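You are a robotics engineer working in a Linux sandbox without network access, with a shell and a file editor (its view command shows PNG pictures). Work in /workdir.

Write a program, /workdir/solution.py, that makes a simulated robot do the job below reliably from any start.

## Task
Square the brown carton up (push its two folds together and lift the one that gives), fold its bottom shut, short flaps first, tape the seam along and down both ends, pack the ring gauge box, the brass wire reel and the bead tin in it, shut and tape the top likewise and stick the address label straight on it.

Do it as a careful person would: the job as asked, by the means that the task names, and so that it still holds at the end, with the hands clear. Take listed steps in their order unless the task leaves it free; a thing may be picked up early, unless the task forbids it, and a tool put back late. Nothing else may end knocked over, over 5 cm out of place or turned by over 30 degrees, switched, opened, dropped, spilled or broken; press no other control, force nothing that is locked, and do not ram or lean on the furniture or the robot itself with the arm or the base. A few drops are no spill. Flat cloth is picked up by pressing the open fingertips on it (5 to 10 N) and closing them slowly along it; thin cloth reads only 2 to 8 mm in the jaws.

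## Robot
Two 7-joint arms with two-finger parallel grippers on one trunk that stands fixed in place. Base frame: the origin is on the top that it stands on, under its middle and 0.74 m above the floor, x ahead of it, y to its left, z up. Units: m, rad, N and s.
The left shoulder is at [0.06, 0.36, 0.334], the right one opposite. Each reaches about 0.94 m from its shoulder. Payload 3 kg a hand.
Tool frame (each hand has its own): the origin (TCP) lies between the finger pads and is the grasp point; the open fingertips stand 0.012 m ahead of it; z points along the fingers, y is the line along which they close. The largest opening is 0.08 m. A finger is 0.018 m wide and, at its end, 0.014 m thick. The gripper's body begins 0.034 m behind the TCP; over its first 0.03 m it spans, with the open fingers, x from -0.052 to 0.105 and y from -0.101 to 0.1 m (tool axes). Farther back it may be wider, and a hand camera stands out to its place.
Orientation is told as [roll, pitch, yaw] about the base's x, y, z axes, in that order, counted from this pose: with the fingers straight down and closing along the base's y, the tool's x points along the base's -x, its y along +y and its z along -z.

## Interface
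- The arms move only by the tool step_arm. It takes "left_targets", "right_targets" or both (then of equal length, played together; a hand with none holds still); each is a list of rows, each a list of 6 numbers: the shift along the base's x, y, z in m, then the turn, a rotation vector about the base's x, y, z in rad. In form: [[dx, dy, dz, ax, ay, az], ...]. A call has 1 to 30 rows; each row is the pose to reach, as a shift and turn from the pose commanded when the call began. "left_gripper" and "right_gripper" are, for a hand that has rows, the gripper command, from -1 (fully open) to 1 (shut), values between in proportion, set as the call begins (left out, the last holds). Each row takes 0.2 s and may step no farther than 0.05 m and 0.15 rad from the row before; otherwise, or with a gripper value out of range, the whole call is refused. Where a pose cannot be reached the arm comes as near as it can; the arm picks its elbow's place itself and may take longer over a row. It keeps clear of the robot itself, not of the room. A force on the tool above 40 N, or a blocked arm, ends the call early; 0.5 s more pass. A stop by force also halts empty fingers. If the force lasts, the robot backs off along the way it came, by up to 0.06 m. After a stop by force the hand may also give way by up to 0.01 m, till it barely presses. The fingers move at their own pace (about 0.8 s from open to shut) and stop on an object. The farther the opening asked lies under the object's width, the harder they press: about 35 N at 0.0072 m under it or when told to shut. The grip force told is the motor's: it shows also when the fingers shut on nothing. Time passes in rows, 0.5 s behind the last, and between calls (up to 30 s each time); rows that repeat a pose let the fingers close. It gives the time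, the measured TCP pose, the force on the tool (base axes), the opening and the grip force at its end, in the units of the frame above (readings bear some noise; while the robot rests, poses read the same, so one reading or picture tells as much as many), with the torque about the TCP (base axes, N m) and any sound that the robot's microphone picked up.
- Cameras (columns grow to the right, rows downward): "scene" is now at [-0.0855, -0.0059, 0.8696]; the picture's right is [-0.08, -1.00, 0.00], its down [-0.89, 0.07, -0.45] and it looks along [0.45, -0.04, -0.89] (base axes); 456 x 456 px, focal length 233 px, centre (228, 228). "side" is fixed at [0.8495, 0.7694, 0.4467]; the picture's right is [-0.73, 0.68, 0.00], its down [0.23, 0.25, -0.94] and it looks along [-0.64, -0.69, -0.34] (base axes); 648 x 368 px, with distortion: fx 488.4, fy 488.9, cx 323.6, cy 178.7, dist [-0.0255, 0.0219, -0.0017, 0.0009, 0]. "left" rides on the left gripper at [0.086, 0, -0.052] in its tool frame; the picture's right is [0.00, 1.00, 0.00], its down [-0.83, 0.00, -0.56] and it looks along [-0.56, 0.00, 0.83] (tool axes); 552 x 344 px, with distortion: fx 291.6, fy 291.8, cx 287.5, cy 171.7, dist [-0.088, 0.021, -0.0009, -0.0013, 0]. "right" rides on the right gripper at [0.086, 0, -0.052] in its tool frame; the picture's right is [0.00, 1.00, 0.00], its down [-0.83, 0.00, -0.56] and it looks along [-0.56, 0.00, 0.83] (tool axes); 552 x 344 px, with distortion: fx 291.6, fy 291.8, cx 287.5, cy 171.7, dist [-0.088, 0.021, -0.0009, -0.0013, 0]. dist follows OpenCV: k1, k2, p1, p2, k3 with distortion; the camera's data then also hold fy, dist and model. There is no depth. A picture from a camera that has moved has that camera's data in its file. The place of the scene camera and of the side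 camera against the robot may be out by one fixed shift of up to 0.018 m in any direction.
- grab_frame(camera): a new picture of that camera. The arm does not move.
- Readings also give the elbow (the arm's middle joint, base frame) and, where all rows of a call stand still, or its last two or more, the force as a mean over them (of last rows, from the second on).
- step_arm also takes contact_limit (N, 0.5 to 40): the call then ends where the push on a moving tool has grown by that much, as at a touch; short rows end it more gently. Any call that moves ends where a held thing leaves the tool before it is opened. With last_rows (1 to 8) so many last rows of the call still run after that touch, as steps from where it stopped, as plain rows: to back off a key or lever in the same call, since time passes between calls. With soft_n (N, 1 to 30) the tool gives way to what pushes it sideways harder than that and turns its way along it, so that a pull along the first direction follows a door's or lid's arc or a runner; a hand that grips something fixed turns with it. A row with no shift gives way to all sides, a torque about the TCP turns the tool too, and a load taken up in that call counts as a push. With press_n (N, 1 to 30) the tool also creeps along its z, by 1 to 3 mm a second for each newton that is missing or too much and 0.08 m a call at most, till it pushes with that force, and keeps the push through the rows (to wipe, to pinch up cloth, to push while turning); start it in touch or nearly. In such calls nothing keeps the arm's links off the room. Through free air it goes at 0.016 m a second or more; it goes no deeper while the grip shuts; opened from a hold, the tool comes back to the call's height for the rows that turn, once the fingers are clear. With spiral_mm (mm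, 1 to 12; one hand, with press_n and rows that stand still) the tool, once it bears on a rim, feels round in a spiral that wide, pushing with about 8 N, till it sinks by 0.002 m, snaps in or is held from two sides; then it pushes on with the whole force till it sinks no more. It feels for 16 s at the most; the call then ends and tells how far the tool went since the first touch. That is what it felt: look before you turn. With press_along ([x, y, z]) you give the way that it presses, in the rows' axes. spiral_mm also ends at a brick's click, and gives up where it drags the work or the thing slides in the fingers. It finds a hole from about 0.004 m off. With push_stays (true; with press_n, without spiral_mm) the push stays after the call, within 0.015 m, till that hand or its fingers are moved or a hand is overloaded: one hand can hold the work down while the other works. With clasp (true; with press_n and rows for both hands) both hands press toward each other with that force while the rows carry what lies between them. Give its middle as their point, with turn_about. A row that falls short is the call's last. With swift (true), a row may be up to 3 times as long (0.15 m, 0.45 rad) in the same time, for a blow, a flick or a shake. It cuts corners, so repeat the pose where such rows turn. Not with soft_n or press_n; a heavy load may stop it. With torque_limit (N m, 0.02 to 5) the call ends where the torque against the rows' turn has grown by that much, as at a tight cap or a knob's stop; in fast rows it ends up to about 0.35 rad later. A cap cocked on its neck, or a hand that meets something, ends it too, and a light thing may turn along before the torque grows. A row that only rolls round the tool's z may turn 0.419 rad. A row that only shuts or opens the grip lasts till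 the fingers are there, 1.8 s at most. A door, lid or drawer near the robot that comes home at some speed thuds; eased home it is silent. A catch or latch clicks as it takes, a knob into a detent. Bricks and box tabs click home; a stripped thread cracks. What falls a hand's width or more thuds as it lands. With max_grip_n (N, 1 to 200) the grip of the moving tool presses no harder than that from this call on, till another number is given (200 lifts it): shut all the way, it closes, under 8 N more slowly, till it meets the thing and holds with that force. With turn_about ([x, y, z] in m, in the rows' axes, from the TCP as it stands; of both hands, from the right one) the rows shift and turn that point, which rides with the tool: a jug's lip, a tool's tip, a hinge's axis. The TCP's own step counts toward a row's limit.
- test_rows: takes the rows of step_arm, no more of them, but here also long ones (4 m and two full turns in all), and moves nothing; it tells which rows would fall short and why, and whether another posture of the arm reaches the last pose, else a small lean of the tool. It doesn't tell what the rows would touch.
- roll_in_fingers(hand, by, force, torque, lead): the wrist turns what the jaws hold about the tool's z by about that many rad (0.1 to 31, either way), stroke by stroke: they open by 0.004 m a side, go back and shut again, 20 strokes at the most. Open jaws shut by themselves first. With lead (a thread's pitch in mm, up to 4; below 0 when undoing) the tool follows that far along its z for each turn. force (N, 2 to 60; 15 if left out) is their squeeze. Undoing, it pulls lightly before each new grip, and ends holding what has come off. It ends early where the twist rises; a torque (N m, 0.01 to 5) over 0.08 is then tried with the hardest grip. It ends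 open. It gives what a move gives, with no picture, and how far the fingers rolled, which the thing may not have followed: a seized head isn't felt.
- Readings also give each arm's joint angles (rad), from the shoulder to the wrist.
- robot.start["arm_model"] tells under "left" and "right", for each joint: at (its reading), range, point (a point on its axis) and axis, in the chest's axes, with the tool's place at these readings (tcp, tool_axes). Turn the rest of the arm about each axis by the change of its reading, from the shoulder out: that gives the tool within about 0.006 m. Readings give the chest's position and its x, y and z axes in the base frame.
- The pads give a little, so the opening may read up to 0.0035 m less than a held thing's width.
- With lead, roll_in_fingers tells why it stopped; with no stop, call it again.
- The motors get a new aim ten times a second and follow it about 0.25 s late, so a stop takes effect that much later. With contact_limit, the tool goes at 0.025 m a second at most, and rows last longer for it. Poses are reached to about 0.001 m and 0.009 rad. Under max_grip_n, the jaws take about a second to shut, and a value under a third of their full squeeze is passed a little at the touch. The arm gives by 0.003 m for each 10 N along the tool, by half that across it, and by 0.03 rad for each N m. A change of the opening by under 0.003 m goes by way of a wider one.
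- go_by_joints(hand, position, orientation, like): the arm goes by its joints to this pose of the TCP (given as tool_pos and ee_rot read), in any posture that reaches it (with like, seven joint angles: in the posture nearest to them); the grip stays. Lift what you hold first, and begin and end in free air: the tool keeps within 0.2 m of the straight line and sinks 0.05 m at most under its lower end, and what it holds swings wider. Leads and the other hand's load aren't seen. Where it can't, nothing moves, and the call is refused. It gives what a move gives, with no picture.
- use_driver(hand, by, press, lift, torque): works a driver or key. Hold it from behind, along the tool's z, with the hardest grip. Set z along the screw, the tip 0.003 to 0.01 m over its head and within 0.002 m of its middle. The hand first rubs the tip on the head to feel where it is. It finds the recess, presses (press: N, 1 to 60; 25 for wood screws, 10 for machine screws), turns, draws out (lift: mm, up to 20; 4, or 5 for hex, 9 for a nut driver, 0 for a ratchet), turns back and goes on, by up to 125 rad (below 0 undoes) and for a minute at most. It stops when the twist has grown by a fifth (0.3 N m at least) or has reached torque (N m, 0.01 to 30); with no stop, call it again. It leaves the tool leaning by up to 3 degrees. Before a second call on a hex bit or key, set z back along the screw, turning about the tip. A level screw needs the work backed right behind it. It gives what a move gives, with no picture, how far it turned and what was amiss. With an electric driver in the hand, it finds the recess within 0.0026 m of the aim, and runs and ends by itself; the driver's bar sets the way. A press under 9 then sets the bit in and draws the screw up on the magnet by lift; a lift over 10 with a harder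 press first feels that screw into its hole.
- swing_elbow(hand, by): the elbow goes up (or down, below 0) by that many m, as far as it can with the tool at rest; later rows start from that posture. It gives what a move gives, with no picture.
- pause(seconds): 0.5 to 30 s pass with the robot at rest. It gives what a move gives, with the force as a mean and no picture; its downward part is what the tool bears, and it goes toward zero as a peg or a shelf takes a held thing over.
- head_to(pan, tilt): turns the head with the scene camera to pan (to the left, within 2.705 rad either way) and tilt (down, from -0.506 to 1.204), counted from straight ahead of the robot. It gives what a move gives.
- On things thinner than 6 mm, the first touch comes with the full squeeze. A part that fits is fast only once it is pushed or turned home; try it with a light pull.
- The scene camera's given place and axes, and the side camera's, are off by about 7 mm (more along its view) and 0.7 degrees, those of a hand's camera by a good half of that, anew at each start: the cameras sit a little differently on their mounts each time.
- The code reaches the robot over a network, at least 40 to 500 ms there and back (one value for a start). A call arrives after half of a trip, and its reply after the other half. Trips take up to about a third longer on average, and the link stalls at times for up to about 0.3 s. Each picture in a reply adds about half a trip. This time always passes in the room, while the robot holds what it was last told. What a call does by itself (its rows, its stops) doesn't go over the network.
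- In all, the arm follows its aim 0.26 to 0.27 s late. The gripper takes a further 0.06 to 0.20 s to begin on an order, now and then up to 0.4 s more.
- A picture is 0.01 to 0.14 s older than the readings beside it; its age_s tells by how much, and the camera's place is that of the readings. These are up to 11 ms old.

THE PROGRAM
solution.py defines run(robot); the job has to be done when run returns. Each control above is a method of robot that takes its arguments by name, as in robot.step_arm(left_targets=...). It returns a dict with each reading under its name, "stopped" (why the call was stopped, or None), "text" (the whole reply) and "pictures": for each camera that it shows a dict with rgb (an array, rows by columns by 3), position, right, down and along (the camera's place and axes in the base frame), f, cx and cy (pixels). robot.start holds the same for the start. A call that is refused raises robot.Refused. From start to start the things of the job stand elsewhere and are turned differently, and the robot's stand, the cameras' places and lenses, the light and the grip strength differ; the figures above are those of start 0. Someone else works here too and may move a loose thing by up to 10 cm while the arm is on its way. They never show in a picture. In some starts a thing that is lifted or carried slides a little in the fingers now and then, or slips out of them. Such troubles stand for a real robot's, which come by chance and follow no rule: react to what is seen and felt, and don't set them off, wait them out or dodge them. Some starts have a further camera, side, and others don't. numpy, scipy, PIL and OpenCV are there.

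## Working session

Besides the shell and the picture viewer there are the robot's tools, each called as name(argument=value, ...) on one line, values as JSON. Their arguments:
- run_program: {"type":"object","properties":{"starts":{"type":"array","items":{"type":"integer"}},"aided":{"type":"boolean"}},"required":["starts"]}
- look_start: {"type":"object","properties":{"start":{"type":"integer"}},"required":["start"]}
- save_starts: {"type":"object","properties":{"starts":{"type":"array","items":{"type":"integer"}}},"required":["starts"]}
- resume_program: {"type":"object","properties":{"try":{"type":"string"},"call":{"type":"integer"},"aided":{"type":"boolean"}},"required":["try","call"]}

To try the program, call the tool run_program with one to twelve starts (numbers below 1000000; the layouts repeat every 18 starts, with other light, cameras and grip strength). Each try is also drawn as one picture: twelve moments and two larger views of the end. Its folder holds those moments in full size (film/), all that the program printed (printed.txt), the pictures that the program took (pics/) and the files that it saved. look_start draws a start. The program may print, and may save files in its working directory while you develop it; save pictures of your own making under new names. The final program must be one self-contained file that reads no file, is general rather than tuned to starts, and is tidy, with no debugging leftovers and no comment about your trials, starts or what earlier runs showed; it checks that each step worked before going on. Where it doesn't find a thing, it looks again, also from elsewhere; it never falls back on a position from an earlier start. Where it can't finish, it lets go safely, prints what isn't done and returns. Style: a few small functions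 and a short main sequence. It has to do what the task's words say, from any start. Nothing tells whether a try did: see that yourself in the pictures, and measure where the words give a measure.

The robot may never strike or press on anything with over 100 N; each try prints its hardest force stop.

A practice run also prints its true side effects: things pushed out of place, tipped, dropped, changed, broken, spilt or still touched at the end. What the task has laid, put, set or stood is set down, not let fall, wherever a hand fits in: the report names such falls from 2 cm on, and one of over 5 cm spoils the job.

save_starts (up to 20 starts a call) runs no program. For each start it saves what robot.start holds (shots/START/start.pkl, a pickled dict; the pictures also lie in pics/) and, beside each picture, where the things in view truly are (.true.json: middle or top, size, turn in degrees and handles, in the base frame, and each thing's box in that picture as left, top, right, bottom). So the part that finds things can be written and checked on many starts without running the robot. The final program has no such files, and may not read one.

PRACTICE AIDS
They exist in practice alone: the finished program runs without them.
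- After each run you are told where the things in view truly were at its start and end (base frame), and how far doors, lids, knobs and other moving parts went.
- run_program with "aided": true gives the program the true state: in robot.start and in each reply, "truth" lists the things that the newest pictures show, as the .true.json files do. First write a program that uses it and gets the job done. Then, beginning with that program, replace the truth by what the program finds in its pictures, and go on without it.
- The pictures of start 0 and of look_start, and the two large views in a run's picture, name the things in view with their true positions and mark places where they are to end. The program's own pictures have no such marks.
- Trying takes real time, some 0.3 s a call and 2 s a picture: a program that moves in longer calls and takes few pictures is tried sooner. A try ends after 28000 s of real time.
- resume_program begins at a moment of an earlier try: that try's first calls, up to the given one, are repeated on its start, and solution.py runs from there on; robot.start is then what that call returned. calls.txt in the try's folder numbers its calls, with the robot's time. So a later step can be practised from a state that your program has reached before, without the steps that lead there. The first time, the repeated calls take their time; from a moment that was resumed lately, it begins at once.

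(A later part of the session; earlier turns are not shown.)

```bash
cd /workdir; cat src/20_sight.py src/25_things.py
```

```text
# ---------------------------------------------------------------- sight
# A thing is found by laying a model of its edges and colours over the pictures of the hand cameras.

CAMERA = at(0.086, 0, -0.052) @ ry(-34.2) @ rz(90)

# Ranges of log(red / green), log(green / blue) and log(green), counted from the table's colour.
COLOURS = {
    'wood': ((-0.06, 0.05), (-0.06, 0.2), (-0.45, 0.3)),
    'card': ((0.015, 0.22), (-0.18, 0.2), (-1.8, -0.15)),
    'tape': ((0.12, 0.6), (0.06, 1.2), (-1.5, 0.1)),
    'red': ((0.5, 3), (-0.7, -0.1), (-3, 0)),
    'teal': ((-3, -0.3), (-0.65, -0.3), (-1.5, 0.5)),
    'yellow': ((-0.1, 0.15), (0.15, 2), (-0.6, 0.5)),
    'cream': ((-0.16, 0), (-0.32, 0.05), (-0.6, 0.4)),
    'white': ((-0.25, -0.05), (-0.6, -0.3), (-0.1, 1)),
    'grey': ((-0.28, -0.08), (-0.6, -0.3), (-0.75, -0.1)),
    'dark': ((-0.4, -0.03), (-0.8, -0.25), (-4, -0.55)),
}


def viewpoint(target, distance, roll=0, pitch=0, yaw=0):
    """The tool pose whose camera looks at the target from that far, leaned and twisted as in tool()."""
    return tool(*target, roll, pitch, yaw) @ at(z=-distance) @ rz(90) @ inv(CAMERA)


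class View:
    """An undistorted picture, with its camera's pose, its colours and its edges."""

    def __init__(self, picture, correction):
        self.pose = np.eye(4)
        self.pose[:3] = np.column_stack([picture[key] for key in ('right', 'down', 'along', 'position')])
        self.pose = self.pose @ correction
        self.lens = np.array([[picture['f'], 0, picture['cx']], [0, picture.get('fy', picture['f']), picture['cy']], [0, 0, 1]])
        rgb = cv2.undistort(picture['rgb'], self.lens, np.array(picture.get('dist', [0.0] * 5)))
        rgb = cv2.GaussianBlur(rgb.astype(np.float32), (0, 0), 0.8)
        tone = np.log(rgb + 6) @ np.float32([[1, 0, 0], [-1, 1, 1], [0, -1, 0]])
        warm = tone[(cv2.inRange(tone, (0, 0.33, 0), (0.3, 0.85, 9)) > 0) & (rgb[..., 0] < 245)]
        require(len(warm) > 500, 'the table is not in the picture')
        wooden = warm @ [-1, 1, 0.5]
        table = np.median(warm[wooden > np.percentile(wooden, 60)], axis=0)
        self.tone = tone - table
        mixed = rgb @ np.float32([[2, 0, 0], [-2, 2, 1], [0, -2, 0]]) / np.exp(table[2])
        slope = cv2.Sobel(mixed, -1, 1, 0) + 1j * cv2.Sobel(mixed, -1, 0, 1)
        size = np.sqrt((np.abs(slope) ** 2).sum(axis=2)) + 1e-6
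        twice = (slope ** 2).sum(axis=2) / size / (1.4 * cv2.GaussianBlur(size, (0, 0), 2.5) + 0.2)
        self.maps = {('edges', 0): np.dstack([twice.real, twice.imag]).astype(np.float32)}

    def map(self, name, blur):
        if (name, 0) not in self.maps:
            low, high = np.float32(COLOURS[name]).T
            inside = np.minimum(self.tone - low, high - self.tone) / np.float32([0.04, 0.08, 0.2])
            self.maps[name, 0] = np.clip(0.5 + inside, 0, 1).prod(axis=2)
        if (name, blur) not in self.maps:
            self.maps[name, blur] = cv2.GaussianBlur(self.maps[name, 0], (0, 0), blur)
        return self.maps[name, blur]

    def pixels(self, poses, points):
        seen = np.float32(self.lens @ inv(self.pose)[:3] @ poses) @ np.float32(np.c_[points, np.ones(len(points))].T)
        depth = np.maximum(seen[:, 2], 0.01)
        return seen[:, 0] / depth, seen[:, 1] / depth

    def tones(self, pose, points):
        return cv2.remap(self.tone, *self.pixels(pose[None], np.array(points)), cv2.INTER_LINEAR)[0]

    def match(self, poses, part, blur):
        """For each pose, how much of a model's part the picture shows, from 0 to 1."""
        name, _, points = part
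        u, v = self.pixels(poses, points[:, :3])
        found = cv2.remap(self.map(name, blur), u, v, cv2.INTER_LINEAR)
        if name == 'edges':
            du, dv = np.subtract(self.pixels(poses, points[:, :3] + 0.003 * points[:, 3:]), (u, v))
            found = (found[..., 0] * (dv * dv - du * du) - found[..., 1] * 2 * du * dv) / (du * du + dv * dv + 1e-9)
        return found.mean(axis=1)


def rectangle(length, width, frame=np.eye(4)):
    return [place(frame @ at(x * length / 2, y * width / 2)) for x, y in ((1, 1), (-1, 1), (-1, -1), (1, -1), (1, 1))]


def circle(radius, frame=np.eye(4)):
    return [place(frame @ rz(angle) @ at(radius)) for angle in range(0, 361, 15)]


def edges(*lines, spacing=0.012, weight=1.5):
    """The part of a model that is made of edges along these polylines."""
    points = []
    for start, end in (pair for line in lines for pair in zip(np.array(line), np.array(line)[1:])):
        length = np.linalg.norm(end - start)
        count = max(1, round(length / spacing))
        points += [np.r_[start + (end - start) * (k + 0.5) / count, (end - start) / length] for k in range(count)]
    return 'edges', weight, np.array(points)


def patch(colour, *outlines, sizes=(0.3, 0.6, 0.85), weight=1.0):
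    """The part of a model that has this colour: its outlines, shrunk or grown to these sizes."""
    rings = [np.mean(line[1:], axis=0) * (1 - size) + size * np.array(line) for line in outlines for size in sizes]
    around = sum(np.linalg.norm(np.diff(ring, axis=0), axis=1).sum() for ring in rings)
    return colour, weight, edges(*rings, spacing=around / 80)[2]


def fit(views, model, guess, reach, tries=20000):
    """The pose within reach (x, y, z, turn, shear) of the guess that suits the views best, and how well (up to 1)."""
    def poses(steps):
        x, y, z, turn, shear = steps.T
        none = 0 * x
        moves = [[cos(turn + shear), -sin(turn), none, x], [sin(turn + shear), cos(turn), none, y],
                 [none, none, none + 1, z], [none, none, none, none + 1]]
        return guess @ middle @ np.moveaxis(moves, 2, 0) @ inv(middle)

    points = np.vstack([part[2][:, :3] for part in model])
    middle, radius = at(*points.mean(axis=0)), np.hypot(*points.std(axis=0)[:2])
    pixel = np.linalg.norm(place(guess @ middle) - place(views[0].pose)) / views[0].lens[0, 0]
    stride = pixel * np.array([1, 1, 1, 57 / radius, 57 / radius])
    random, reach = np.random.default_rng(0), np.array(reach)
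    steps = random.uniform(-1, 1, (tries, 5)) * reach
    for blur, kept in zip(np.geomspace(min(9, radius / pixel / 4), 0.7, 11), (200, 150, 100, 70, 50, 30, 20, 10, 5, 3, 1)):
        trial = poses(steps)
        scores = sum(part[1] * view.match(trial, part, round(blur, 1)) for part in model for view in views)
        best = steps[np.argsort(-scores)[:kept]]
        noise = random.normal(size=(800, 5)) * random.uniform(0.1, 1, (800, 1)) * stride * blur ** 1.3
        steps = np.clip(np.r_[best, best[random.integers(kept, size=800)] + noise], -reach, reach)
    return poses(best)[0], scores.max() / len(views) / sum(max(part[1], 0) for part in model)


BOARD = at(0.099, 0, 0.003) @ ry(60)


def finger_model():
    """The dark pads of the open fingers, in the camera's frame."""
    pad = [(0, 0.0375, 0.0066), (0.009, 0.0387, 0.0093), (0.009, 0.0492, 0.0095), (0.009, 0.0493, -0.0055),
           (-0.009, 0.0486, -0.0054), (-0.009, 0.0404, -0.0052)]
    pads = [[place(inv(CAMERA) @ at(x, side * y, z)) for x, y, z in pad + pad[:1]] for side in (1, -1)]
    return [edges(*[line[:-1] for line in pads], spacing=0.002), patch('dark', *pads, weight=0.3), patch('white', *pads, weight=-0.3)]


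def edge_model():
    def line(x):
        return [(x, -0.4, 0), (x, 0.4, 0)]
    return [edges(line(0)), ('wood', 0.5, edges(line(-0.008), line(-0.03))[2]),
            ('wood', -1, edges(line(0.008), line(0.03))[2])]


def lying_model(shear, taped):
    back = WALL / 2 + CARD if taped else FLAP_TIP
    folds = [(y + up * WIDE * cos(shear), 1.5 * CARD + up * WIDE * sin(shear))
             for y, up in ((-LONG / 2, 0), (-LONG / 2, 1), (LONG / 2, 1), (LONG / 2, 0))][:3 + (shear > 50)]
    front, rear, *creases = [[(x, *fold) for fold in folds] for x in (FLAP_TIP, -back, WALL / 2, -WALL / 2)]
    outline = front + rear[::-1] + front[:1]
    walls = [[front[k], front[k + 1], rear[k + 1], rear[k], front[k]] for k in range(len(folds) - 1)]
    inner = edges(*[line[1:3] for line in creases], *zip(front[1:-1], rear[1:-1]), weight=0.7)
    return [edges(outline), inner, patch('card', *walls, sizes=(0.3, 0.6, 0.8, 0.93))]


def standing_model(rim, front, back, short, taped):
    x, y = WIDE / 2 + CARD / 2, LONG / 2 + CARD / 2
    corners = edges(*[[(a * x, b * y, 0), (a * x, b * y, rim)] for a in (1, -1) for b in (1, -1)], weight=0.5)
    faces = [rectangle(FLAP, LONG - CARD, rz(turn) @ at(x, 0, rim) @ ry(-90 - angle) @ at(FLAP / 2))
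             for turn, angle in ((0, front), (180, back))]
    if front == back == 90:
        top, strip = at(z=rim + 0.001), TAPE * taped
        seam = [[place(top @ at(a * strip / 2, b * LONG / 2)) for b in (1, -1)] for a in (1, -1)]
        beside = [rectangle(0.045, LONG, top @ at(side * 0.051)) for side in (1, -1)]
        return [edges(rectangle(WIDE + 0.002, LONG, top)), edges(*seam, weight=1), corners, patch('card', *beside, weight=0.7)]
    if short < 80:
        faces += [rectangle(FLAP, WIDE - CARD, rz(turn) @ at(y, 0, rim - CARD) @ ry(-90 - short) @ at(FLAP / 2)) for turn in (90, -90)]
    return [edges(*[face[3:] for face in faces]), corners, patch('card', *faces[1:], sizes=(0.5, 0.9), weight=0.7)]


def gun_model():
    roll, handle = at(0.105, -0.0534, 0.027), rectangle(0.129, 0.021, at(0.229, -0.026, 0.014))
    return [edges(circle(0.054, roll), circle(0.037, roll), handle, spacing=0.008), patch('red', circle(0.037, roll), weight=0.5),
            patch('red', handle), patch('tape', circle(0.045, roll), sizes=(1,), weight=0.5)]


def tray_model():
    outline = rectangle(0.18, 0.18)
    return [edges(outline), patch('grey', outline, sizes=(0.75, 0.85)), patch('wood', outline, sizes=(1.2,), weight=0.3)]


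def item_model(name):
    length, width, height = ITEMS[name]
    top = at(z=height / 2)
    if name == 'ring gauge box':
        outline = rectangle(length, width, top)
        return [edges(outline, spacing=0.005), patch('yellow', outline, weight=0.5), patch('grey', outline, weight=-0.7),
                patch('card', outline, weight=-0.5), patch('wood', outline, sizes=(1.25,), weight=-0.3)]
    outline = circle(width / 2, top)
    if name == 'bead tin':
        return [edges(outline), patch('teal', outline)]
    return [edges(outline, circle(0.0155, top)), patch('cream', outline, sizes=(0.45,), weight=0.5),
            patch('dark', outline, sizes=(0.85,), weight=0.5)]


def leaflet_model():
    """The lower half of its sloping board, with the drawings there."""
    half, rim = [np.array(rectangle(0.16 + grown, 0.42 + grown, BOARD @ at(-0.08)))[[1, 0, 3, 2]] for grown in (0, -0.024)]
    drawings = [rectangle(0.05, 0.07, BOARD @ at(-x, y)) for x, y in ((0.05, -0.1), (0.06, 0.1), (0.135, -0.15), (0.135, -0.05))]
    return [edges(half), ('white', 1, edges(rim)[2]), patch('white', *drawings, weight=-1.2), patch('wood', *drawings, weight=-0.5)]


def label_model(in_feeder):
    outline = rectangle(0.114, 0.076, at(z=0.002))
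    feeder = rectangle(0.108, 0.118, at(-0.03))[:4]
    label = [edges(outline, spacing=0.006), patch('white', outline, sizes=(0.5, 0.93))]
    return label + [edges(feeder, weight=1), patch('dark', feeder, sizes=(0.85,), weight=0.5)] * in_feeder


# Each thing's model, and the height of its frame above the table.
MODELS = {
    'flat carton': (lying_model(*FLAT), 0),
    'shut carton': (standing_model(UPRIGHT, 90, 90, 90, True), 0),
    'leaflet': (leaflet_model(), 0),
    'tape gun': (gun_model(), 0.029),
    'address label': (label_model(True), 0.075),
    'tray': (tray_model(), 0.012),
    **{name: (item_model(name), 0.004 + ITEMS[name][2] / 2) for name in ITEMS},
}
FOUND = 0.4


def middle_of(name):
    return at(*np.vstack([part[2][:, :2] for part in MODELS[name][0]]).mean(axis=0))


def over(target, distance, hand):
    """A viewpoint above the target, leaned where the target lies near the robot."""
    pitch = np.interp(target[0], [0, 0.2, 0.36, 0.55], [35, 10, 10, -20])
    return viewpoint(target, distance, pitch=pitch, roll=-10 * SIDE[hand] * (abs(target[1]) > 0.45))


def best_place(view, name):
    """Where in the whole view a thing is most likely, and how well it fits there."""
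    model, height = MODELS[name]
    target = place(view.pose @ at(z=(height - view.pose[2, 3]) / view.pose[2, 2]))
    return fit([view], model, at(*target) @ inv(middle_of(name)), (0.25, 0.38, 0, 180, 0))


def search(rig, hand, name):
    """Looks for a thing from one place after another, keeping away from the other hand."""
    other = place(rig.pose('left' if hand == 'right' else 'right'))
    for x, y in ((0.45, 0.3), (0.25, 0.15), (0.1, 0.1), (0.15, 0.55), (0.5, 0.6), (0.3, -0.1)):
        lookout = over((x, y * SIDE[hand], 0), 0.45, hand)
        if np.linalg.norm((place(lookout) - other)[:2]) < 0.3:
            continue
        rig.go(hand, lookout)
        pose, score = best_place(rig.view(hand), name)
        if score > FOUND + 0.05:
            rig.things[name] = pose
            return pose
    raise Trouble(f'the {name} is not to be seen')


def glance(rig, view, name, reach=0.13):
    """Brings the known place of a thing up to date; False if the view does not show it near there."""
    model, middle = MODELS[name][0], middle_of(name)
    pose, score = fit([view], model, rig.things[name], (reach, reach, 0, 700 * reach, 0))
    turned, better = fit([view], model, pose @ middle @ rz(180) @ inv(middle), (0.04, 0.04, 0, 10, 0), 3000)
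    if score > FOUND:
        rig.things[name] = turned if better > score else pose
    return score > FOUND


def look_at(rig, hand, name, distance):
    """Looks at a thing from above; searches for it if it is not where it was."""
    for _ in range(2):
        if name in rig.things:
            rig.go(hand, over(place(rig.things[name] @ middle_of(name)), distance, hand), grip=OPEN)
            if glance(rig, rig.view(hand), name):
                return rig.things[name]
        search(rig, hand, name)
    return rig.things[name]


def stays(rig, hand, name):
    """Whether a thing is still where it was seen, now that the hand is near; brings its place up to date."""
    before = rig.things[name]
    after, score = fit([rig.view(hand)], MODELS[name][0], before, (0.05, 0.05, 0, 25, 0), 6000)
    if score > 0.2 and np.linalg.norm(place((after - before) @ middle_of(name))) < 0.012:
        rig.things[name] = after
    return rig.things[name] is after


def close_in(rig, hand, name, distance, way, opening):
    """Looks at a thing and goes the way toward it, again if it has been moved meanwhile; gives its place."""
    for _ in range(4):
        path = way(look_at(rig, hand, name, distance))
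        rig.go(hand, *path, grip=opening)
        if stays(rig, hand, name):
            return rig.things[name]
        rig.go(hand, path[0])
    raise Trouble(f'the {name} is not where it seemed to be')


def recognise(rig, views, stages):
    """Which of these stages the carton is in, if any; brings its frame up to date."""
    fits = {stage: fit(views, (lying_model if isinstance(stage, Lying) else standing_model)(*stage), rig.box,
                       (0.12, 0.12, 0, 35, 8), 6000) for stage in stages}
    stage = max(fits, key=lambda stage: fits[stage][1])
    box, score = fits[stage]
    if score > FOUND:
        rig.box = at(*place(box)) @ rz(heading(box @ rz(90)) - 90)
        return stage


def look_at_carton(rig, roll=32):
    """Looks at the carton from both its ends; gives which of the stages that it may have reached it is in."""
    for distance, pitch in ((0.36, 20), (0.4, 8), (0.42, 30)):
        middle = place(rig.box) + 0.125 * Z
        pitch = rig.either(pitch, -pitch)
        rig.follow({hand: [viewpoint(middle, distance, roll=2 - roll * side, pitch=pitch + 5 * side)] for hand, side in SIDE.items()}, grip=OPEN)
        rig.views = {hand: rig.view(hand) for hand in SIDE}
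        stage = recognise(rig, list(rig.views.values()), rig.stages)
        if stage:
            rig.stages = [stage]
            return stage
    raise Trouble('the carton is not as it should be')


def survey(rig):
    """Sets the hand cameras right by the fingers in their pictures, and finds the things and the table's edge."""
    rig.follow({hand: [viewpoint((0.22, 0.27 * side, 0), 0.5, pitch=15)] for hand, side in SIDE.items()}, grip=OPEN)
    for hand in SIDE:
        view = rig.view(hand)
        fingers, _ = fit([view], finger_model(), view.pose, (0.01, 0.012, 0.018, 1.2, 0), 3000)
        rig.correction[hand] = rig.correction[hand] @ inv(fingers) @ view.pose
    views = [rig.view(hand) for hand in SIDE]
    for name in ('flat carton', 'tape gun', 'address label', 'tray'):
        pose, score = max((best_place(view, name) for view in views), key=lambda found: found[1])
        if score > FOUND:
            rig.things[name] = pose
    rig.views = views
```

```bash
cd /workdir; cat src/27_room.py src/30_square.py
```

```text
# ---------------------------------------------------------------- making room

def fingertips(points, turns, pitches=(0,), twists=(0,)):
    return [at(x, y, z + 0.011) @ rz(turn) @ tool(pitch=pitch, yaw=twist) for (x, y, z), turn, pitch, twist in product(points, turns, pitches, twists)]


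# The poses, in a thing's frame, by which a hand may slide it, best first, and the opening of the fingers.
HANDLES = {
    'flat carton': (fingertips(product((0, 0.04, -0.04), (0.03, -0.04), [0.012]), [90]), OPEN),
    'shut carton': (fingertips([(0, 0, UPRIGHT)], range(0, 360, 90)), OPEN),
    'tape gun': (fingertips([(0.105, -0.0534, 0.031)], range(0, 360, 15), [30]), 0.035),
    'tray': (fingertips(product((0, 0.008, -0.008), (0, 0.008, -0.008), [-0.007]), range(0, 360, 45), (10, 25), (0, 90, -90)), 0),
    'leaflet': ([BOARD @ at(-0.18, -0.195, -0.001) @ rx(90) @ DOWN], 0.04),
}


def best_handle(rig, hand, name, goal):
    handles, opening = HANDLES[name]
    items = [(rig.things[item], ITEMS[item], 0) for item in ITEMS if item in rig.things]

    def merit(handle):
        start, end = rig.things[name] @ handle, goal @ handle
        room = 4 * clearance(start, opening, items) if items else 1
        return min(room, *[clearance(pose, opening, FIXED_PARTS) for pose in (start, end)], 0.05) + min(ease(hand, start), ease(hand, end))
    return max(handles, key=merit)


def slide(rig, hand, name, goal):
    """Slides a thing over the table, pressing on it or, if it is the leaflet, pinching it."""
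    rig.park(*SIDE)
    for _ in range(5):
        looker = 'left' if rig.things.get(name, goal)[1, 3] > 0 else 'right'
        thing = look_at(rig, looker, name, 0.4)
        rig.homes.setdefault(name, thing)
        rig.park(looker)
        if name in ('tray', 'shut carton'):
            goal = at(*place(goal)) @ rz(heading(thing))
        distance, angle = apart(thing, goal)
        if distance < 0.012 and angle < 4:
            return thing
        if name == 'tray':
            see_items(rig)
        handle = best_handle(rig, hand, name, goal)
        start, end = thing @ handle, goal @ handle
        rig.go(hand, raised(backed(start, 0.04), 0.13), backed(start, 0.025), grip=HANDLES[name][1])
        rig.go(hand, start, step=0.005)
        if name == 'leaflet':
            require(rig.grip(hand, 0) > 0.0003, 'the leaflet is not in the fingers')
            rig.go(hand, end, step=0.015, swing=3)
            rig.grip(hand, 0.03)
        else:
            # A thing under the fingertips turns only while it slides, so a short way takes a detour.
            halfway = eased(hand, wound((unwound(hand, start) + unwound(hand, end)) / 2), np.clip(0.0025 * angle - distance / 2, 0, 0.04), 0)
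            rig.go(hand, *[None] * 6, halfway, end, step=0.012, swing=3, press_n=16, press_along=[0, 0, -1])
        rig.go(hand, backed(end, 0.04), raised(backed(end, 0.04), 0.13))
        rig.park(hand)
        rig.things[name] = goal
    raise Trouble(f'the {name} does not slide to its place')


def settle(rig, edge):
    """Chooses where the carton is to stand and to lie, and gives where things that are in the way there are to go."""
    if edge is None:
        rig.left, rig.right = 'right', 'left'
        rig.spot, rig.bed = at(0.52, -0.09) @ rz(200), at(0.51, -0.14) @ rz(185)
        rig.last_place = at(0.28, -0.22)
        return {'leaflet': at(0.6, -0.76) @ rz(180), 'tape gun': at(0.34, -0.56, 0.029) @ rz(230), 'tray': at(0.115, 0.145, 0.012)}
    rig.spot = at(min(0.288, edge[0, 3] - 0.089), 0.135) @ rz(-12)
    rig.bed = at(min(0.278, edge[0, 3] - 0.054), 0.135) @ rz(-12)
    return {}


def make_room(rig):
    """The hand on the gun's side will tape; if it is the right one, the carton's front has to face the robot."""
    gun = rig.things['tape gun'] if 'tape gun' in rig.things else look_at(rig, 'left', 'tape gun', 0.4)
    edge, score = fit(rig.views, edge_model(), at(0.38), (0.2, 0, 0, 50, 0), 3000)
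    require(gun[1, 3] < 0 or score > 0.3, "the table's edge is not to be seen")
    for name, goal in settle(rig, edge if gun[1, 3] > 0 else None).items():
        slide(rig, 'right', name, goal)


def put_back(rig):
    """Slides the carton out of the way, and what was moved to make room back to its place."""
    rig.homes.pop('flat carton', None)
    if rig.homes:
        rig.things.setdefault('shut carton', rig.box)
        slide(rig, rig.right, 'shut carton', rig.last_place)
    for name in [name for name in rig.homes if name != 'shut carton']:
        slide(rig, 'right', name, rig.homes[name])


# ---------------------------------------------------------------- squaring up
# The carton's frame lies on the table under the middle of its walls, with y along its long walls.
# While it lies, x points to the flaps by which it will be stood up.

NOTCH = 0.05


def against_left_fold(rig, shear):
    across = LONG / 2 + WIDE * cos(shear) + CARD * sin(shear) + 0.014
    return rig.box @ tool(0, across, max(0.018, WIDE * sin(shear) + 0.011 - shear / 8000), pitch=rig.either(27, 7), yaw=rig.either(0, 180))


def astride_left_fold(rig, shear):
    """One finger pushes the fold, the other keeps the wall above from tipping up."""
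    lean = np.interp(shear, [90, 135], [18, 2])
    depth = NOTCH * sin(lean)
    across = LONG / 2 + WIDE * cos(shear) + CARD * sin(shear) - depth * min(sin(lean), cos(shear) / sin(shear))
    height = 2 * CARD + WIDE * sin(shear) - depth - np.interp(shear, [70, 88, 115, 135], [0, 0.006, 0.004, 0])
    return rig.box @ tool(0, across, height, roll=-lean, pitch=rig.either(25, 7)) @ at(0.009, -NOTCH / 2, -0.012) @ rz(rig.either(0, 180))


def against_right_fold(rig, shear):
    """Shut fingers as a stop; as the wall comes up, the hand draws back and its body takes over."""
    across = min(-CARD * sin(shear), 0.056 * cos(shear) / sin(shear) - 0.046) - LONG / 2
    return rig.box @ tool(0, across - 0.009, 0.0143, yaw=90)


def come_down(rig, left, right, opening):
    """Sets the hands down just outside these poses at the two folds."""
    left, right = shifted(rig.box, left, y=0.012), shifted(rig.box, right, y=-0.012)
    rig.move([raised(left, 0.12)], [raised(right, 0.15)], grip={rig.left: opening, rig.right: 0})
    rig.posture(rig.left, raised(left, 0.12), 'left fold')
    rig.posture(rig.right, raised(right, 0.15), 'right fold')
    rig.move([raised(left, 0.015)], [raised(right, 0.015)])
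    rig.move([raised(left, 0.006)], [raised(right, 0.006)], step=0.004, contact_limit=8)
    rig.move([left], [right], step=0.001, contact_limit=6)
    require(apart(rig.pose(rig.right), right)[0] < 0.006, 'the fingers do not come down beside the folds')


def follow_folds(rig, at_left_fold, shears):
    rig.move([at_left_fold(rig, shear) for shear in shears], [against_right_fold(rig, shear) for shear in shears])


def give_way(rig):
    """Pushes the folds of the flat carton together and lifts the left one, which then gives."""
    left, right = against_left_fold(rig, FLAT.shear), against_right_fold(rig, FLAT.shear)
    come_down(rig, left, right, 0)
    rig.move([None] * 12, [None], clasp=True, press_n=20)
    rig.box = rig.box @ at(y=place(inv(rig.box) @ (rig.pose(rig.left) + rig.pose(rig.right) - left - right))[1] / 2)
    for shears, force in ((range(2, 15, 2), 20), (range(14, 27, 2), 10)):
        path = [against_left_fold(rig, shear) for shear in shears]
        offset = at(*(place(rig.aim(rig.left)) - place(path[0]))[:2])
        rig.move([offset @ pose for pose in path], [None], clasp=True, press_n=force)
    follow_folds(rig, against_left_fold, [*range(29, 72, 3), *[72] * 12, *range(67, 21, -5)])
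    rig.move(*[[shifted(rig.box, rig.pose(hand), 0, 0.01 * side, 0.1)] for hand, side in ((rig.left, 1), (rig.right, -1))])


def push_open(rig, first):
    """Opens the walls well past square, so that they spring back to square."""
    come_down(rig, astride_left_fold(rig, first), against_right_fold(rig, first), NOTCH)
    follow_folds(rig, astride_left_fold, range(first, 96, 3))
    rig.go(rig.right, rig.box @ tool(0.03, -0.185, 0.07, yaw=90), rig.box @ tool(0.16, -0.25, 0.22, yaw=60))
    rig.go(rig.left, *[astride_left_fold(rig, shear) for shear in range(98, 138, 3)], None)
    rig.call('pause', seconds=15)
    rig.go(rig.left, *[raised(astride_left_fold(rig, shear), 0.008) for shear in range(131, 82, -3)])
    rig.go(rig.left, raised(rig.pose(rig.left), 0.06))
    rig.park(*SIDE)


def square_up(rig):
    shear = FLAT.shear if rig.stages == [FLAT] else look_at_carton(rig).shear
    rig.stages = [Lying(shear) for shear in (FLAT.shear, 15, 30, 45, 60, 70, 80, 90)]
    if shear < 30:
        rig.box = slide(rig, rig.right, 'flat carton', rig.bed)
        give_way(rig)
    if shear < 90:
        push_open(rig, max(shear, 28) - 7)
    require(look_at_carton(rig).shear == 90, 'the walls do not stand square')


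def stand_up(rig):
    """Takes the lying carton by its upper long flap and stands it on its other end."""
    stage = look_at_carton(rig)
    if isinstance(stage, Standing):
        return
    rim = UPRIGHT if stage.taped else UPSIDE_DOWN
    grip, ready = [at(x, -0.05, z) @ rz(-10) @ tool(pitch=pitch, yaw=90)
                   for x, z, pitch in ((FLAP_TIP - 0.006, WIDE + 1.5 * CARD, 90), (FLAP_TIP + 0.04, WIDE + 0.07, rig.either(90, 45)))]
    start, end = rig.box @ grip, rig.spot @ at(WIDE / 2 + CARD, 0, rim - WALL / 2) @ ry(-90) @ grip
    rig.park(*SIDE)
    rig.go(rig.right, rig.box @ ready, grip=0.03)
    rig.posture(rig.right, rig.box @ ready, 'upper flap')
    rig.go(rig.right, backed(start, 0.04), start, step=0.015)
    require(rig.grip(rig.right, 0) > 0.0003, 'the upper flap is not in the fingers')
    rig.stages.append(Standing(rim, 0, 0, 0))
    path = [wound(unwound(rig.right, start) * (1 - part) + unwound(rig.right, end) * part) for part in np.linspace(0, 1, 10)]
    for pose, turned in zip(path, range(0, 91, 10)):
        pose[2, 3] = 0.025 + end[2, 3] * sin(turned) + start[2, 3] * cos(turned)
    rig.go(rig.right, *path, raised(end, 0.008), step=0.025, swing=5)
    rig.go(rig.right, raised(end, -0.004), step=0.002, contact_limit=3)
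    rig.grip(rig.right, 0.03)
    rig.go(rig.right, backed(rig.pose(rig.right), 0.06))
    rig.park(*SIDE)
    rig.box = rig.spot
    require(isinstance(look_at_carton(rig), Standing), 'the carton does not stand')
```

```bash
cd /workdir; cat src/40_shut.py src/50_turn.py
```

```text
# ---------------------------------------------------------------- shutting and taping
# The frame of the standing carton lies on the table under its middle, with x forward and y along the seam.

ROLLER = 0.012
ON_GUN = tool(0.182, -0.0255, 0, pitch=25)
ON_ROLLER = at(0, -0.0067) @ ON_GUN
GUN_UPRIGHT = ry(-90) @ rx(180)
GUN_CARRIED = {'left': tool(0.55, 0.5, 0.22, pitch=25, yaw=-20), 'right': tool(0.55, -0.42, 0.36, roll=15, yaw=-60)}
GUN_TURNED = {'left': tool(0.5, 0.45, 0.33, pitch=25, yaw=-170), 'right': tool(0.6, -0.38, 0.38, roll=42, pitch=-56, yaw=36)}


def shifted(box, pose, x=0.0, y=0.0, z=0.0):
    """The pose, shifted along the carton's axes."""
    return at(*box[:3, :3] @ (x, y, z)) @ pose


def on_flap(outward, hinge, angle, lever, turn, opening=0.0):
    """The fingertips against the outside of a flap that is folded in by that angle."""
    along, normal = Z * cos(angle) - outward * sin(angle), outward * cos(angle) + Z * sin(angle)
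    return touching(hinge + lever * along + CARD * normal, normal, turn, opening)


def fold_short_flaps(rig, box, rim):
    """Bends both short flaps in at once, past level, since they spring back."""
    def move(steps):
        rig.follow({hand: [box @ at(x, side * y, z) @ on_flap(side * Y, np.array([-0.017, side * LONG / 2, rim - CARD]), angle, 0.035, tool(roll=-38 * side, pitch=23))
                           for angle, x, y, z in steps] for hand, side in SIDE.items()}, grip=0)

    box, ahead = box @ rz(rig.either(0, 180)), rig.either(0.08, 0)
    move([(0, ahead, 0.04, 0.06), (0, 0.75 * ahead, 0.03, 0), (0, 0, 0.012, 0)])
    move([(angle, 0, 0, 0) for angle in (*range(0, 126, 5), *[125] * 8, *range(115, 54, -15))] + [(55, ahead / 4, 0.02, 0.06), (55, ahead, 0.03, 0.09)])


def fold_long_flaps(rig, box, flaps):
    """Folds the front flap and the back flap down; the right hand stays on the seam."""
    def front(angle):
        pitch = np.interp(angle, [-70, 0], [rig.either(70, 32), 32])
        lever = np.interp(angle, [0, 45], [0.058, 0.052]) + 0.009 * np.clip(6 * cos(angle + pitch), -1, 1)
        return box @ on_flap(X, np.array([WIDE / 2, 0.055, rim]), angle, lever, tool(pitch=pitch, yaw=180), 0.05)

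    def back(angle):
        crosswise = tool(roll=10, pitch=np.interp(angle, [25, 86], [12, 0]), yaw=90)
        return pushed @ on_flap(-X, np.array([-WIDE / 2, -0.082, rim]), angle, 0.06, crosswise, 0.016)

    rim, first = flaps.rim, min(flaps.front, 15) - 14
    pushed = box @ at(-0.004 * (rim == UPSIDE_DOWN))
    hold, aside = box @ tool(-0.036, 0, rim + 0.006, pitch=-6), box @ tool(-0.035, -0.07, rim + 0.1, pitch=-6)
    outside = shifted(box, front(first), rig.either(0.06, 0.02))
    ready = raised(rig.either(outside, front(-14)), 0.08)
    down, up = ([raised(hold, 0.03), hold], [raised(hold, 0.03), aside]) if first < 0 else ([aside], [aside])
    rig.move([box @ tool(rig.either(0.24, 0.1), 0.25, rim + 0.2, pitch=25, yaw=rig.either(0, 180)), ready],
             [None, raised(hold, 0.1)], grip={rig.left: 0.05, rig.right: OPEN})
    rig.posture(rig.left, ready, 'front flap')
    rig.posture(rig.right, raised(hold, 0.1), 'short flaps')
    rig.move([raised(outside, 0.08), outside, front(first)], [None, *down], step=0.012)
    rig.go(rig.left, *[front(angle) for angle in np.arange(68, first, -4)[::-1]])
    rig.go(rig.right, *up, step=0.025)
    rig.go(rig.left, *[front(angle) for angle in range(72, 89, 4)])
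    rig.go(rig.right, raised(back(-22), 0.05), grip=0.016)
    rig.posture(rig.right, raised(back(-22), 0.05), 'back flap')
    rig.press(rig.left, 22)
    seam = pushed @ touching((0, -0.082, rim + CARD + 0.002), Z, tool(roll=10, yaw=90))
    rig.go(rig.right, *[back(angle) for angle in range(-22, 87, 4)], seam, step=0.01)
    rig.press(rig.right, 20)
    rig.go(rig.left, shifted(box, rig.pose(rig.left), 0.03, 0.03, 0.08), box @ viewpoint(Z * rim, 0.3, roll=-38, pitch=rig.either(14, -6), yaw=-80), grip=OPEN)
    flaps = recognise(rig, [rig.view(rig.left)], [flaps] if flaps.taped else [Standing(rim, *angles, 90) for angles in ((90, 90), (90, 47), (47, 90))])
    require(flaps and flaps.front == flaps.back, 'the long flaps are not held down')


def take_gun(rig):
    rig.park(rig.left)
    grip = close_in(rig, rig.left, 'tape gun', 0.38, lambda gun: [eased(rig.left, gun @ ON_GUN, 0.08, 0.12), backed(gun @ ON_GUN, 0.06)], OPEN) @ ON_GUN
    rig.go(rig.left, grip, step=0.015)
    require(0.012 < rig.grip(rig.left, 0) < 0.03, 'the tape gun is not in the fingers')
    rig.held[rig.left] = 'tape gun'
    rig.taken.setdefault('tape gun', grip)
    rig.go(rig.left, eased(rig.left, grip, 0.01, 0.02), eased(rig.left, grip, 0.05, 0.1), GUN_CARRIED[rig.left])


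def fetch_gun(rig):
    take_gun(rig)
    rig.posture(rig.left, GUN_CARRIED[rig.left], 'gun out')
    rig.go(rig.left, GUN_TURNED[rig.left])
    rig.posture(rig.left, GUN_TURNED[rig.left], 'taping')


def put_down(rig, hand):
    """Sets the held thing down where the hand took it."""
    grip = rig.taken[rig.held[hand]]
    rig.go(hand, eased(hand, grip, 0.05, 0.1), eased(hand, grip, 0.01, 0.03), raised(grip, 0.015))
    rig.go(hand, raised(grip, -0.008), step=0.002, contact_limit=4)
    rig.grip(hand, min(rig.opening(hand) + 0.025, OPEN))
    del rig.held[hand]
    rig.go(hand, backed(grip, 0.05), eased(hand, grip, 0.08, 0.16))


def return_gun(rig):
    if rig.left not in rig.held:
        take_gun(rig)
    else:
        rig.go(rig.left, GUN_TURNED[rig.left], GUN_CARRIED[rig.left])
        rig.posture(rig.left, GUN_CARRIED[rig.left], 'gun back')
    put_down(rig, rig.left)
    rig.things['tape gun'] = rig.taken['tape gun'] @ inv(ON_GUN)


def tape_seam(rig, box, rim):
    """Rolls the gun up the left end, along the seam and down the right end, and cuts the tape there."""
    top = rim + 0.002
    level = top + ROLLER

    def gun(y, z, lean):
        return box @ at(0, y, z) @ rx(lean) @ GUN_UPRIGHT @ ON_ROLLER

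    def roller():
        return place(inv(box) @ rig.aim(rig.left) @ inv(ON_ROLLER))[1:]

    def roll(points, toward, force=8, **options):
        along = box[:3, :3] @ toward
        rig.go(rig.left, *[gun(*point) for point in points], step=0.005, swing=2.5, press_n=force, press_along=along.tolist(), **options)
        return roller()

    def line(start, end):
        return np.linspace(start, end, 12)

    rig.go(rig.left, gun(0.2, top + 0.02, -10), gun(0.175, top - 0.04, -42), gun(0.145, top - 0.058, -48))
    require(not rig.go(rig.left, gun(0.1, top - 0.058, -48), step=0.002, contact_limit=3), 'the roller does not meet the carton')
    y, z = roller()
    near, far = y - ROLLER + 0.002, y - ROLLER - LONG - 2 * CARD
    roll([(y, z, -48)] * 12 + [(y, top - 0.002, -48)], -Y, 9)
    rig.go(rig.left, *[gun(near + 0.013 * cos(a), top + 0.015 * sin(a), min(a / 6 - 48, -36)) for a in range(10, 111, 20)], step=0.004)
    y, z = roll([(near - 0.005, level + 0.002, -36)] * 6, -Z)
    roll(line((y, z, -36), (0.045, z, -15)), -Z, push_stays=True)
    hold_back_flap(rig, box, top)
    y, z = roller()
    y, z = roll(line((y, z, -15), (-0.03, z, 20)), -Z)
    roll(line((y, z, 20), (far + 0.003, z, 62)), -Z)
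    rig.go(rig.left, *[gun(far - 0.015 * sin(a), top + 0.013 * cos(a), 61 + a / 10) for a in range(10, 111, 20)], step=0.004)
    y, z = roller()
    y, z = roll([(y, z, 73)] * 15 + [(y, top - 0.064, 73)], Y, 9)
    roll([*line((y, z, 73), (y, z, 45)), *line((y, z, 45), (y - 0.016, z, 25))], Y, 6)
    rig.go(rig.left, gun(-0.16, z, 25), step=0.01)
    rig.go(rig.left, gun(-0.17, top + 0.05, 25), shifted(box, gun(-0.1, top + 0.06, 10), 0.12), shifted(box, gun(0.2, top + 0.04, 0), 0.1))
    rig.go(rig.right, raised(rig.pose(rig.right), 0.04), box @ tool(0.05, -0.04, rim + 0.12), box @ tool(0.2, -0.25, rim + 0.15))


def hold_back_flap(rig, box, top):
    """Takes the right hand off the seam, out of the gun's way, and holds the carton down by its back flap."""
    hold = box @ touching((-0.066, -0.032, top + 0.005), Z, tool(pitch=-26))
    rig.go(rig.right, shifted(box, rig.pose(rig.right), 0, -0.02, 0.04), box @ tool(-0.02, -0.1, top + 0.06), grip=OPEN)
    rig.posture(rig.right, box @ tool(-0.02, -0.1, top + 0.06), 'beside the gun')
    rig.go(rig.right, box @ tool(-0.06, -0.07, top + 0.055, pitch=-14), raised(hold, 0.025), hold)
    rig.press(rig.right, 20)


def tape_shows(view, box, rim, side):
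    """Whether the view shows tape, redder than the card beside it, down that end and along that half of the seam."""
    def redness(across, stretch):
        return np.median(view.tones(box, [(x, side * y, z) for x in across for y, z in np.linspace(*stretch, 5)])[:, :2].sum(axis=1))
    down = [[(LONG / 2 + CARD, rim - depth), (LONG / 2 + CARD, rim - depth - 0.012)] for depth in (0.012, 0.024, 0.036)]
    along = [[(y, rim), (y + 0.02, rim)] for y in (0, 0.02, 0.04, 0.06, 0.08)]
    return all(redness((-0.01, 0, 0.01), stretch) - redness((-0.05, -0.04, 0.04, 0.05), stretch) > 0.13 for stretch in down + along)


def shut_and_tape(rig):
    flaps = look_at_carton(rig)
    rim = flaps.rim
    if flaps.front <= 0:
        rig.stages.append(flaps._replace(short=62))
        fold_short_flaps(rig, rig.box, rim)
        flaps = look_at_carton(rig)
        require(flaps.short > 0, 'the short flaps are not folded in')
    rig.stages += [Standing(rim, 47, 0, 85), Standing(rim, 47, 47, 85)]
    fold_long_flaps(rig, rig.box, flaps)
    require(attempt(rig, fetch_gun, [rig.left]), 'the tape gun is not in the hand')
    rig.stages = [Standing(rim, 47, 47, 85), Standing(rim, 90, 90, 90, True)]
    tape_seam(rig, rig.box, rim)
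    require(attempt(rig, return_gun, [rig.left]), 'the tape gun is not back in its place')
    rig.park(*SIDE)
    require(look_at_carton(rig, roll=40).taped and all(tape_shows(rig.views[hand], rig.box, rim, side)
                                                      for hand, side in ((rig.left, 1), (rig.right, -1))),
            'the tape does not cover the seam and both ends')


# ---------------------------------------------------------------- turning over

def lay_down(rig):
    """Clasps the upside-down carton by its ends and lays it on its back wall."""
    def hands(frame, half_span):
        return [frame @ at(0.058, side * half_span, 0.138) @ ry(rig.either(110, 50)) @ tool(roll=-rig.either(20, 25) * side, yaw=-90 * side)
                for side in (1, -1)]

    def move(frames, half_span, **options):
        return rig.move(*zip(*[hands(frame, half_span) for frame in frames]), **options)

    def turned(angle, x, z):
        return rig.bed @ at(x, 0, z) @ ry(-angle) @ at(z=WALL / 2 - UPSIDE_DOWN)

    if isinstance(look_at_carton(rig), Lying):
        return
    box, lying, ahead = rig.box, turned(90, 0, WIDE / 2 + CARD), rig.either(0.12, 0)
    rig.park(*SIDE)
    move([box @ at(*rig.either((0.12, 0, 0.14), (-0.05, 0, 0.12)))], 0.17, grip=0.034)
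    for hand, pose, purpose in zip((rig.left, rig.right), hands(box @ at(0.8 * ahead, 0, 0.04), 0.15), ('left end', 'right end')):
        rig.posture(hand, pose, purpose)
    move([box @ at(ahead / 2), box], 0.135, step=0.02)
    move([box], 0.126)
    rig.stages.append(Lying(90, True))
    rig.move([None] * 8, [None], clasp=True, press_n=10)
    half_span = np.linalg.norm(place(rig.aim(rig.left)) - place(rig.aim(rig.right))) / 2
    turning = [turned(angle, ahead / 4, 0.15) for angle in (10, 30, 50, 70, 90)]
    move([raised(box, 0.02), *turning, raised(lying, 0.009)], half_span, clasp=True, press_n=10, step=0.02, swing=5)
    move([raised(lying, 0.001)], half_span, step=0.002)
    move([lying], 0.14)
    move([turned(90, 0.08, 0.19)], 0.16)
    rig.park(*SIDE)
    rig.box = rig.bed
    require(isinstance(look_at_carton(rig), Lying), 'the carton does not lie on its side')


def splay_front_flap(rig):
    """Holds the carton by its back flap and bends the front flap far out, so that a hand fits in."""
    def inside(angle):
        pitch = np.interp(angle, [-120, -60, 0], [35, 10, 5])
        along, normal = Z * cos(angle) - X * sin(angle), -X * cos(angle) - Z * sin(angle)
        return box @ touching(np.array([WIDE / 2, 0.045, UPRIGHT]) + 0.058 * along, normal, tool(pitch=pitch, yaw=180), 0.04)

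    if look_at_carton(rig).front < 0:
        return
    box = rig.box
    grip = box @ tool(-WIDE / 2 - CARD / 2, -0.05, UPRIGHT + FLAP - 0.006, roll=10, yaw=90)
    rig.park(*SIDE)
    rig.go(rig.right, backed(grip, 0.08), grip=0.03)
    rig.go(rig.right, grip, step=0.015)
    require(rig.grip(rig.right, 0) > 0.0003, 'the back flap is not in the fingers')
    rig.press(rig.right, 15)
    rig.stages.append(Standing(UPRIGHT, SPLAY, 0, 0))
    rig.go(rig.left, shifted(box, inside(10), rig.either(0.08, 0), 0.08, 0.12), raised(inside(10), 0.05), grip=0.04)
    rig.posture(rig.left, raised(inside(10), 0.05), 'splaying')
    rig.go(rig.left, *[inside(angle) for angle in range(10, -129, -6)], step=0.012)
    rig.call('pause', seconds=8)
    rig.go(rig.left, *[inside(angle) for angle in range(-120, -49, 10)], shifted(box, inside(-50), 0.04, 0.04, 0.1))
    rig.grip(rig.right, 0.03)
    rig.go(rig.right, backed(grip, 0.06))
    rig.park(*SIDE)
    require(look_at_carton(rig).front < 0, 'the front flap does not stay out')
```

```bash
cd /workdir; cat src/60_pack.py src/70_label.py src/90_main.py
```

```text
# ---------------------------------------------------------------- packing
# The hand fits only into the carton's middle, so the box goes on the floor there and the round things on the box.

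PLACES = {'ring gauge box': (0.033, 0.047, 19), 'bead tin': (0.046, 0.059, 20), 'brass wire reel': (-0.007, 0.057, 7)}


def grip_on(rig, name):
    """The best way to take a thing: clear of its neighbours, within reach, and leaned as it will be set down."""
    item, (length, width, height) = rig.things[name], ITEMS[name]
    obstacles = FIXED_PARTS + [(rig.things[other], ITEMS[other], 0) for other in ITEMS if other != name and other in rig.things]
    obstacles += [(rig.box, (WIDE + 0.01, LONG + 0.01, 0.37), 0), (rig.things['address label'], (0.13, 0.11, 0.01), 0)]
    turns = range(0, 360, 15) if length == width else [heading(item), heading(item) + 180]
    grips = [(at(*place(item)[:2], 0.004 + height) @ rz(turn) @ tool((width - length) * 0.3, pitch=pitch), pitch)
             for turn in turns for pitch in (8, 14, 20, 26, 32, 38)]

    def merit(choice):
        pose, pitch = choice
        room = min(clearance(way, width + 0.016, obstacles) for way in (pose, backed(pose, 0.05)))
        return min(room, 0.012) + ease('right', pose) - abs(pitch - PLACES[name][2]) / 5e3
    return max(grips, key=merit)[0]


def see_items(rig):
    """Finds the things that are still to be packed, on the tray or near it."""
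    tray = place(rig.things['tray'] if 'tray' in rig.things else search(rig, 'right', 'tray'))
    rig.go('right', over(tray, 0.4, 'right'), grip=OPEN)
    rig.posture('right', rig.pose('right'), 'picking')
    view = rig.view('right')
    for name in set(ITEMS) - rig.packed:
        rig.things[name] = at(*tray[:2], MODELS[name][1])
        if not glance(rig, view, name, 0.18):
            del rig.things[name]


def pick(rig, name):
    width = ITEMS[name][1]
    for _ in range(5):
        see_items(rig)
        if name not in rig.things:
            look_at(rig, 'right', name, 0.35)
        grip = grip_on(rig, name)
        rig.go('right', eased('right', backed(grip, 0.08), 0.04, 0.12), backed(grip, 0.08))
        if not stays(rig, 'right', name):
            continue
        grip = grip_on(rig, name)
        rig.go('right', backed(grip, 0.04), grip=width + 0.016)
        if rig.go('right', grip, step=0.004, contact_limit=5) and abs(rig.grip('right', 0) - width) < 0.006:
            rig.held['right'], rig.taken[name] = name, grip
            rig.go('right', backed(grip, 0.04), eased('right', backed(grip, 0.04), 0.05, 0.17))
            return
        rig.grip('right', width + 0.02)
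        rig.go('right', backed(rig.pose('right'), 0.08))
    raise Trouble(f'the {name} is not in the fingers')


def in_carton(rig, name, height):
    """The right hand at that height over a thing's place in the carton; it just fits between the carton's ends."""
    x, _, pitch = PLACES[name]
    return rig.box @ at(x, -0.003, height) @ rx(-3) @ rz(180) @ tool(pitch=pitch)


def stow(rig, name):
    height = PLACES[name][1]
    rig.go('right', in_carton(rig, name, 0.24), in_carton(rig, name, 0.17))
    require(rig.go('right', in_carton(rig, name, height + 0.02), step=0.005, contact_limit=6), 'the hand does not go into the carton')
    rig.go('right', in_carton(rig, name, height), step=0.002, contact_limit=3)
    rig.grip('right', ITEMS[name][1] + 0.014)
    del rig.held['right']
    rig.go('right', in_carton(rig, name, 0.17), step=0.02)


def is_packed(rig, name):
    rig.go('right', in_carton(rig, name, 0.24))
    return fit([rig.view('right')], MODELS[name][0], rig.box @ at(z=0.035), (0.06, 0.09, 0.016, 180, 0), 8000)[1] > FOUND


def pack(rig):
    look_at_carton(rig)
    rig.park('left')
    for name in ITEMS:
        if name not in rig.packed and not (name in rig.taken and is_packed(rig, name)):
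            pick(rig, name)
            stow(rig, name)
            require(is_packed(rig, name), f'the {name} is not in the carton')
        rig.things.pop(name, None)
        rig.packed.add(name)
    rig.park(*SIDE)


# ---------------------------------------------------------------- the label
# Its frame lies in its middle, with x toward the end that stands out of the feeder.

def on_label(rig, label, x, z):
    """The right hand, pinching the label's end."""
    return label @ tool(x, 0, z, pitch=50, yaw=90) @ ry(rig.either(45, 0))


def take_label(rig):
    label = close_in(rig, 'right', 'address label', 0.3, lambda seen: [on_label(rig, seen, rig.either(0.15, 0.08), 0.11), on_label(rig, seen, 0.09, 0.014)], 0.04)
    rig.go('right', on_label(rig, label, 0.049, 0.014), step=0.008)
    rig.grip('right', 0)
    rig.go('right', on_label(rig, label, 0.055, 0.03), on_label(rig, label, 0.075, 0.06), step=0.004)
    rig.go('right', on_label(rig, label, rig.either(0.12, 0.06), 0.16), step=0.02)


def stick_label(rig):
    """Lays the label on the front flap with the right hand and presses it on with the left, from its free end."""
    def finger(x, z):
        return goal @ touching((x, 0, z), Z, tool(pitch=-18, roll=-29 * side))

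    side = SIDE[rig.left]
    goal = rig.box @ at(0.033, -0.02 * side, UPRIGHT) @ rz(-90 * side)
    aside = shifted(rig.box, finger(-0.045, 0.08), 0.03, 0.16 * side, 0.1)
    take_label(rig)
    rig.go('right', on_label(rig, goal, 0.05, 0.16), on_label(rig, goal, 0.016, 0.1), step=0.02, swing=5)
    rig.go('left', aside, grip=0)
    hanging = goal @ at(0.016, 0, 0.1) @ ry(-51) @ at(-0.055)
    require(fit([rig.view('left')], label_model(False), hanging, (0.02, 0.02, 0.02, 15, 0), 4000)[1] > FOUND, 'the label is not in the fingers')
    rig.go('right', on_label(rig, goal, 0.016, 0.087), on_label(rig, goal, 0.032, 0.065), on_label(rig, goal, 0.042, 0.045), step=0.004)
    rig.go('left', shifted(rig.box, finger(-0.08, 0.06), 0.05), finger(-0.05, 0.025), finger(-0.045, 0.008), finger(-0.045, 0.003))
    rig.press('left', 10)
    rig.grip('right', 0.01)
    rig.go('right', on_label(rig, goal, 0.075, 0.04), step=0.003)
    rig.go('right', viewpoint(place(goal), 0.33, roll=47, pitch=rig.either(20, 0), yaw=heading(goal) + 90))
    for x in (-0.025, -0.005, 0.015, 0.032, 0.048):
        rig.go('left', raised(rig.pose('left'), 0.012), finger(x, 0.012), finger(x, 0.003))
        rig.press('left', 10)
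    rig.go('left', aside)
    label, score = fit([rig.view('right')], label_model(False), goal, (0.04, 0.04, 0, 25, 0), 4000)
    rig.park(*SIDE)
    if score < FOUND or apart(label, goal)[1] > 6:
        print('the label does not lie straight on the carton')


# ---------------------------------------------------------------- the job

def let_go(rig, hands):
    """Sets down what the hands hold, draws them back and parks them."""
    for hand in hands:
        if hand not in rig.held:
            rig.grip(hand, min(rig.opening(hand) + 0.016, OPEN))
        clear = backed(rig.pose(hand), 0.05)
        with suppress(Trouble):
            rig.go(hand, clear, raised(clear, max(0.3 - clear[2, 3], 0.03)), step=0.015)
    for hand in hands:
        if rig.held.get(hand) == 'tape gun':
            return_gun(rig)
        elif hand in rig.held:
            put_down(rig, hand)
        rig.park(hand)


def attempt(rig, step, hands=('right', 'left')):
    """Does a step; after a trouble the hands let go and the step starts again with a new look."""
    for _ in range(4):
        try:
            step(rig)
            return True
        except (Trouble, rig.robot.Refused) as trouble:
            print(f'{step.__name__}: {trouble}')
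        for order in (hands, hands[::-1], hands):
            try:
                let_go(rig, order)
                break
            except (Trouble, rig.robot.Refused) as trouble:
                print(f'letting go: {trouble}')
    return False


STEPS = [survey, make_room, square_up, stand_up, shut_and_tape, lay_down, stand_up, splay_front_flap, pack, shut_and_tape, stick_label, put_back]


def run(robot):
    rig = Rig(robot)
    for done, step in enumerate(STEPS):
        if not attempt(rig, step):
            print('not done:', ', '.join(step.__name__.replace('_', ' ') for step in STEPS[done:]))
            return
    print('the carton is packed, taped and labelled')
```

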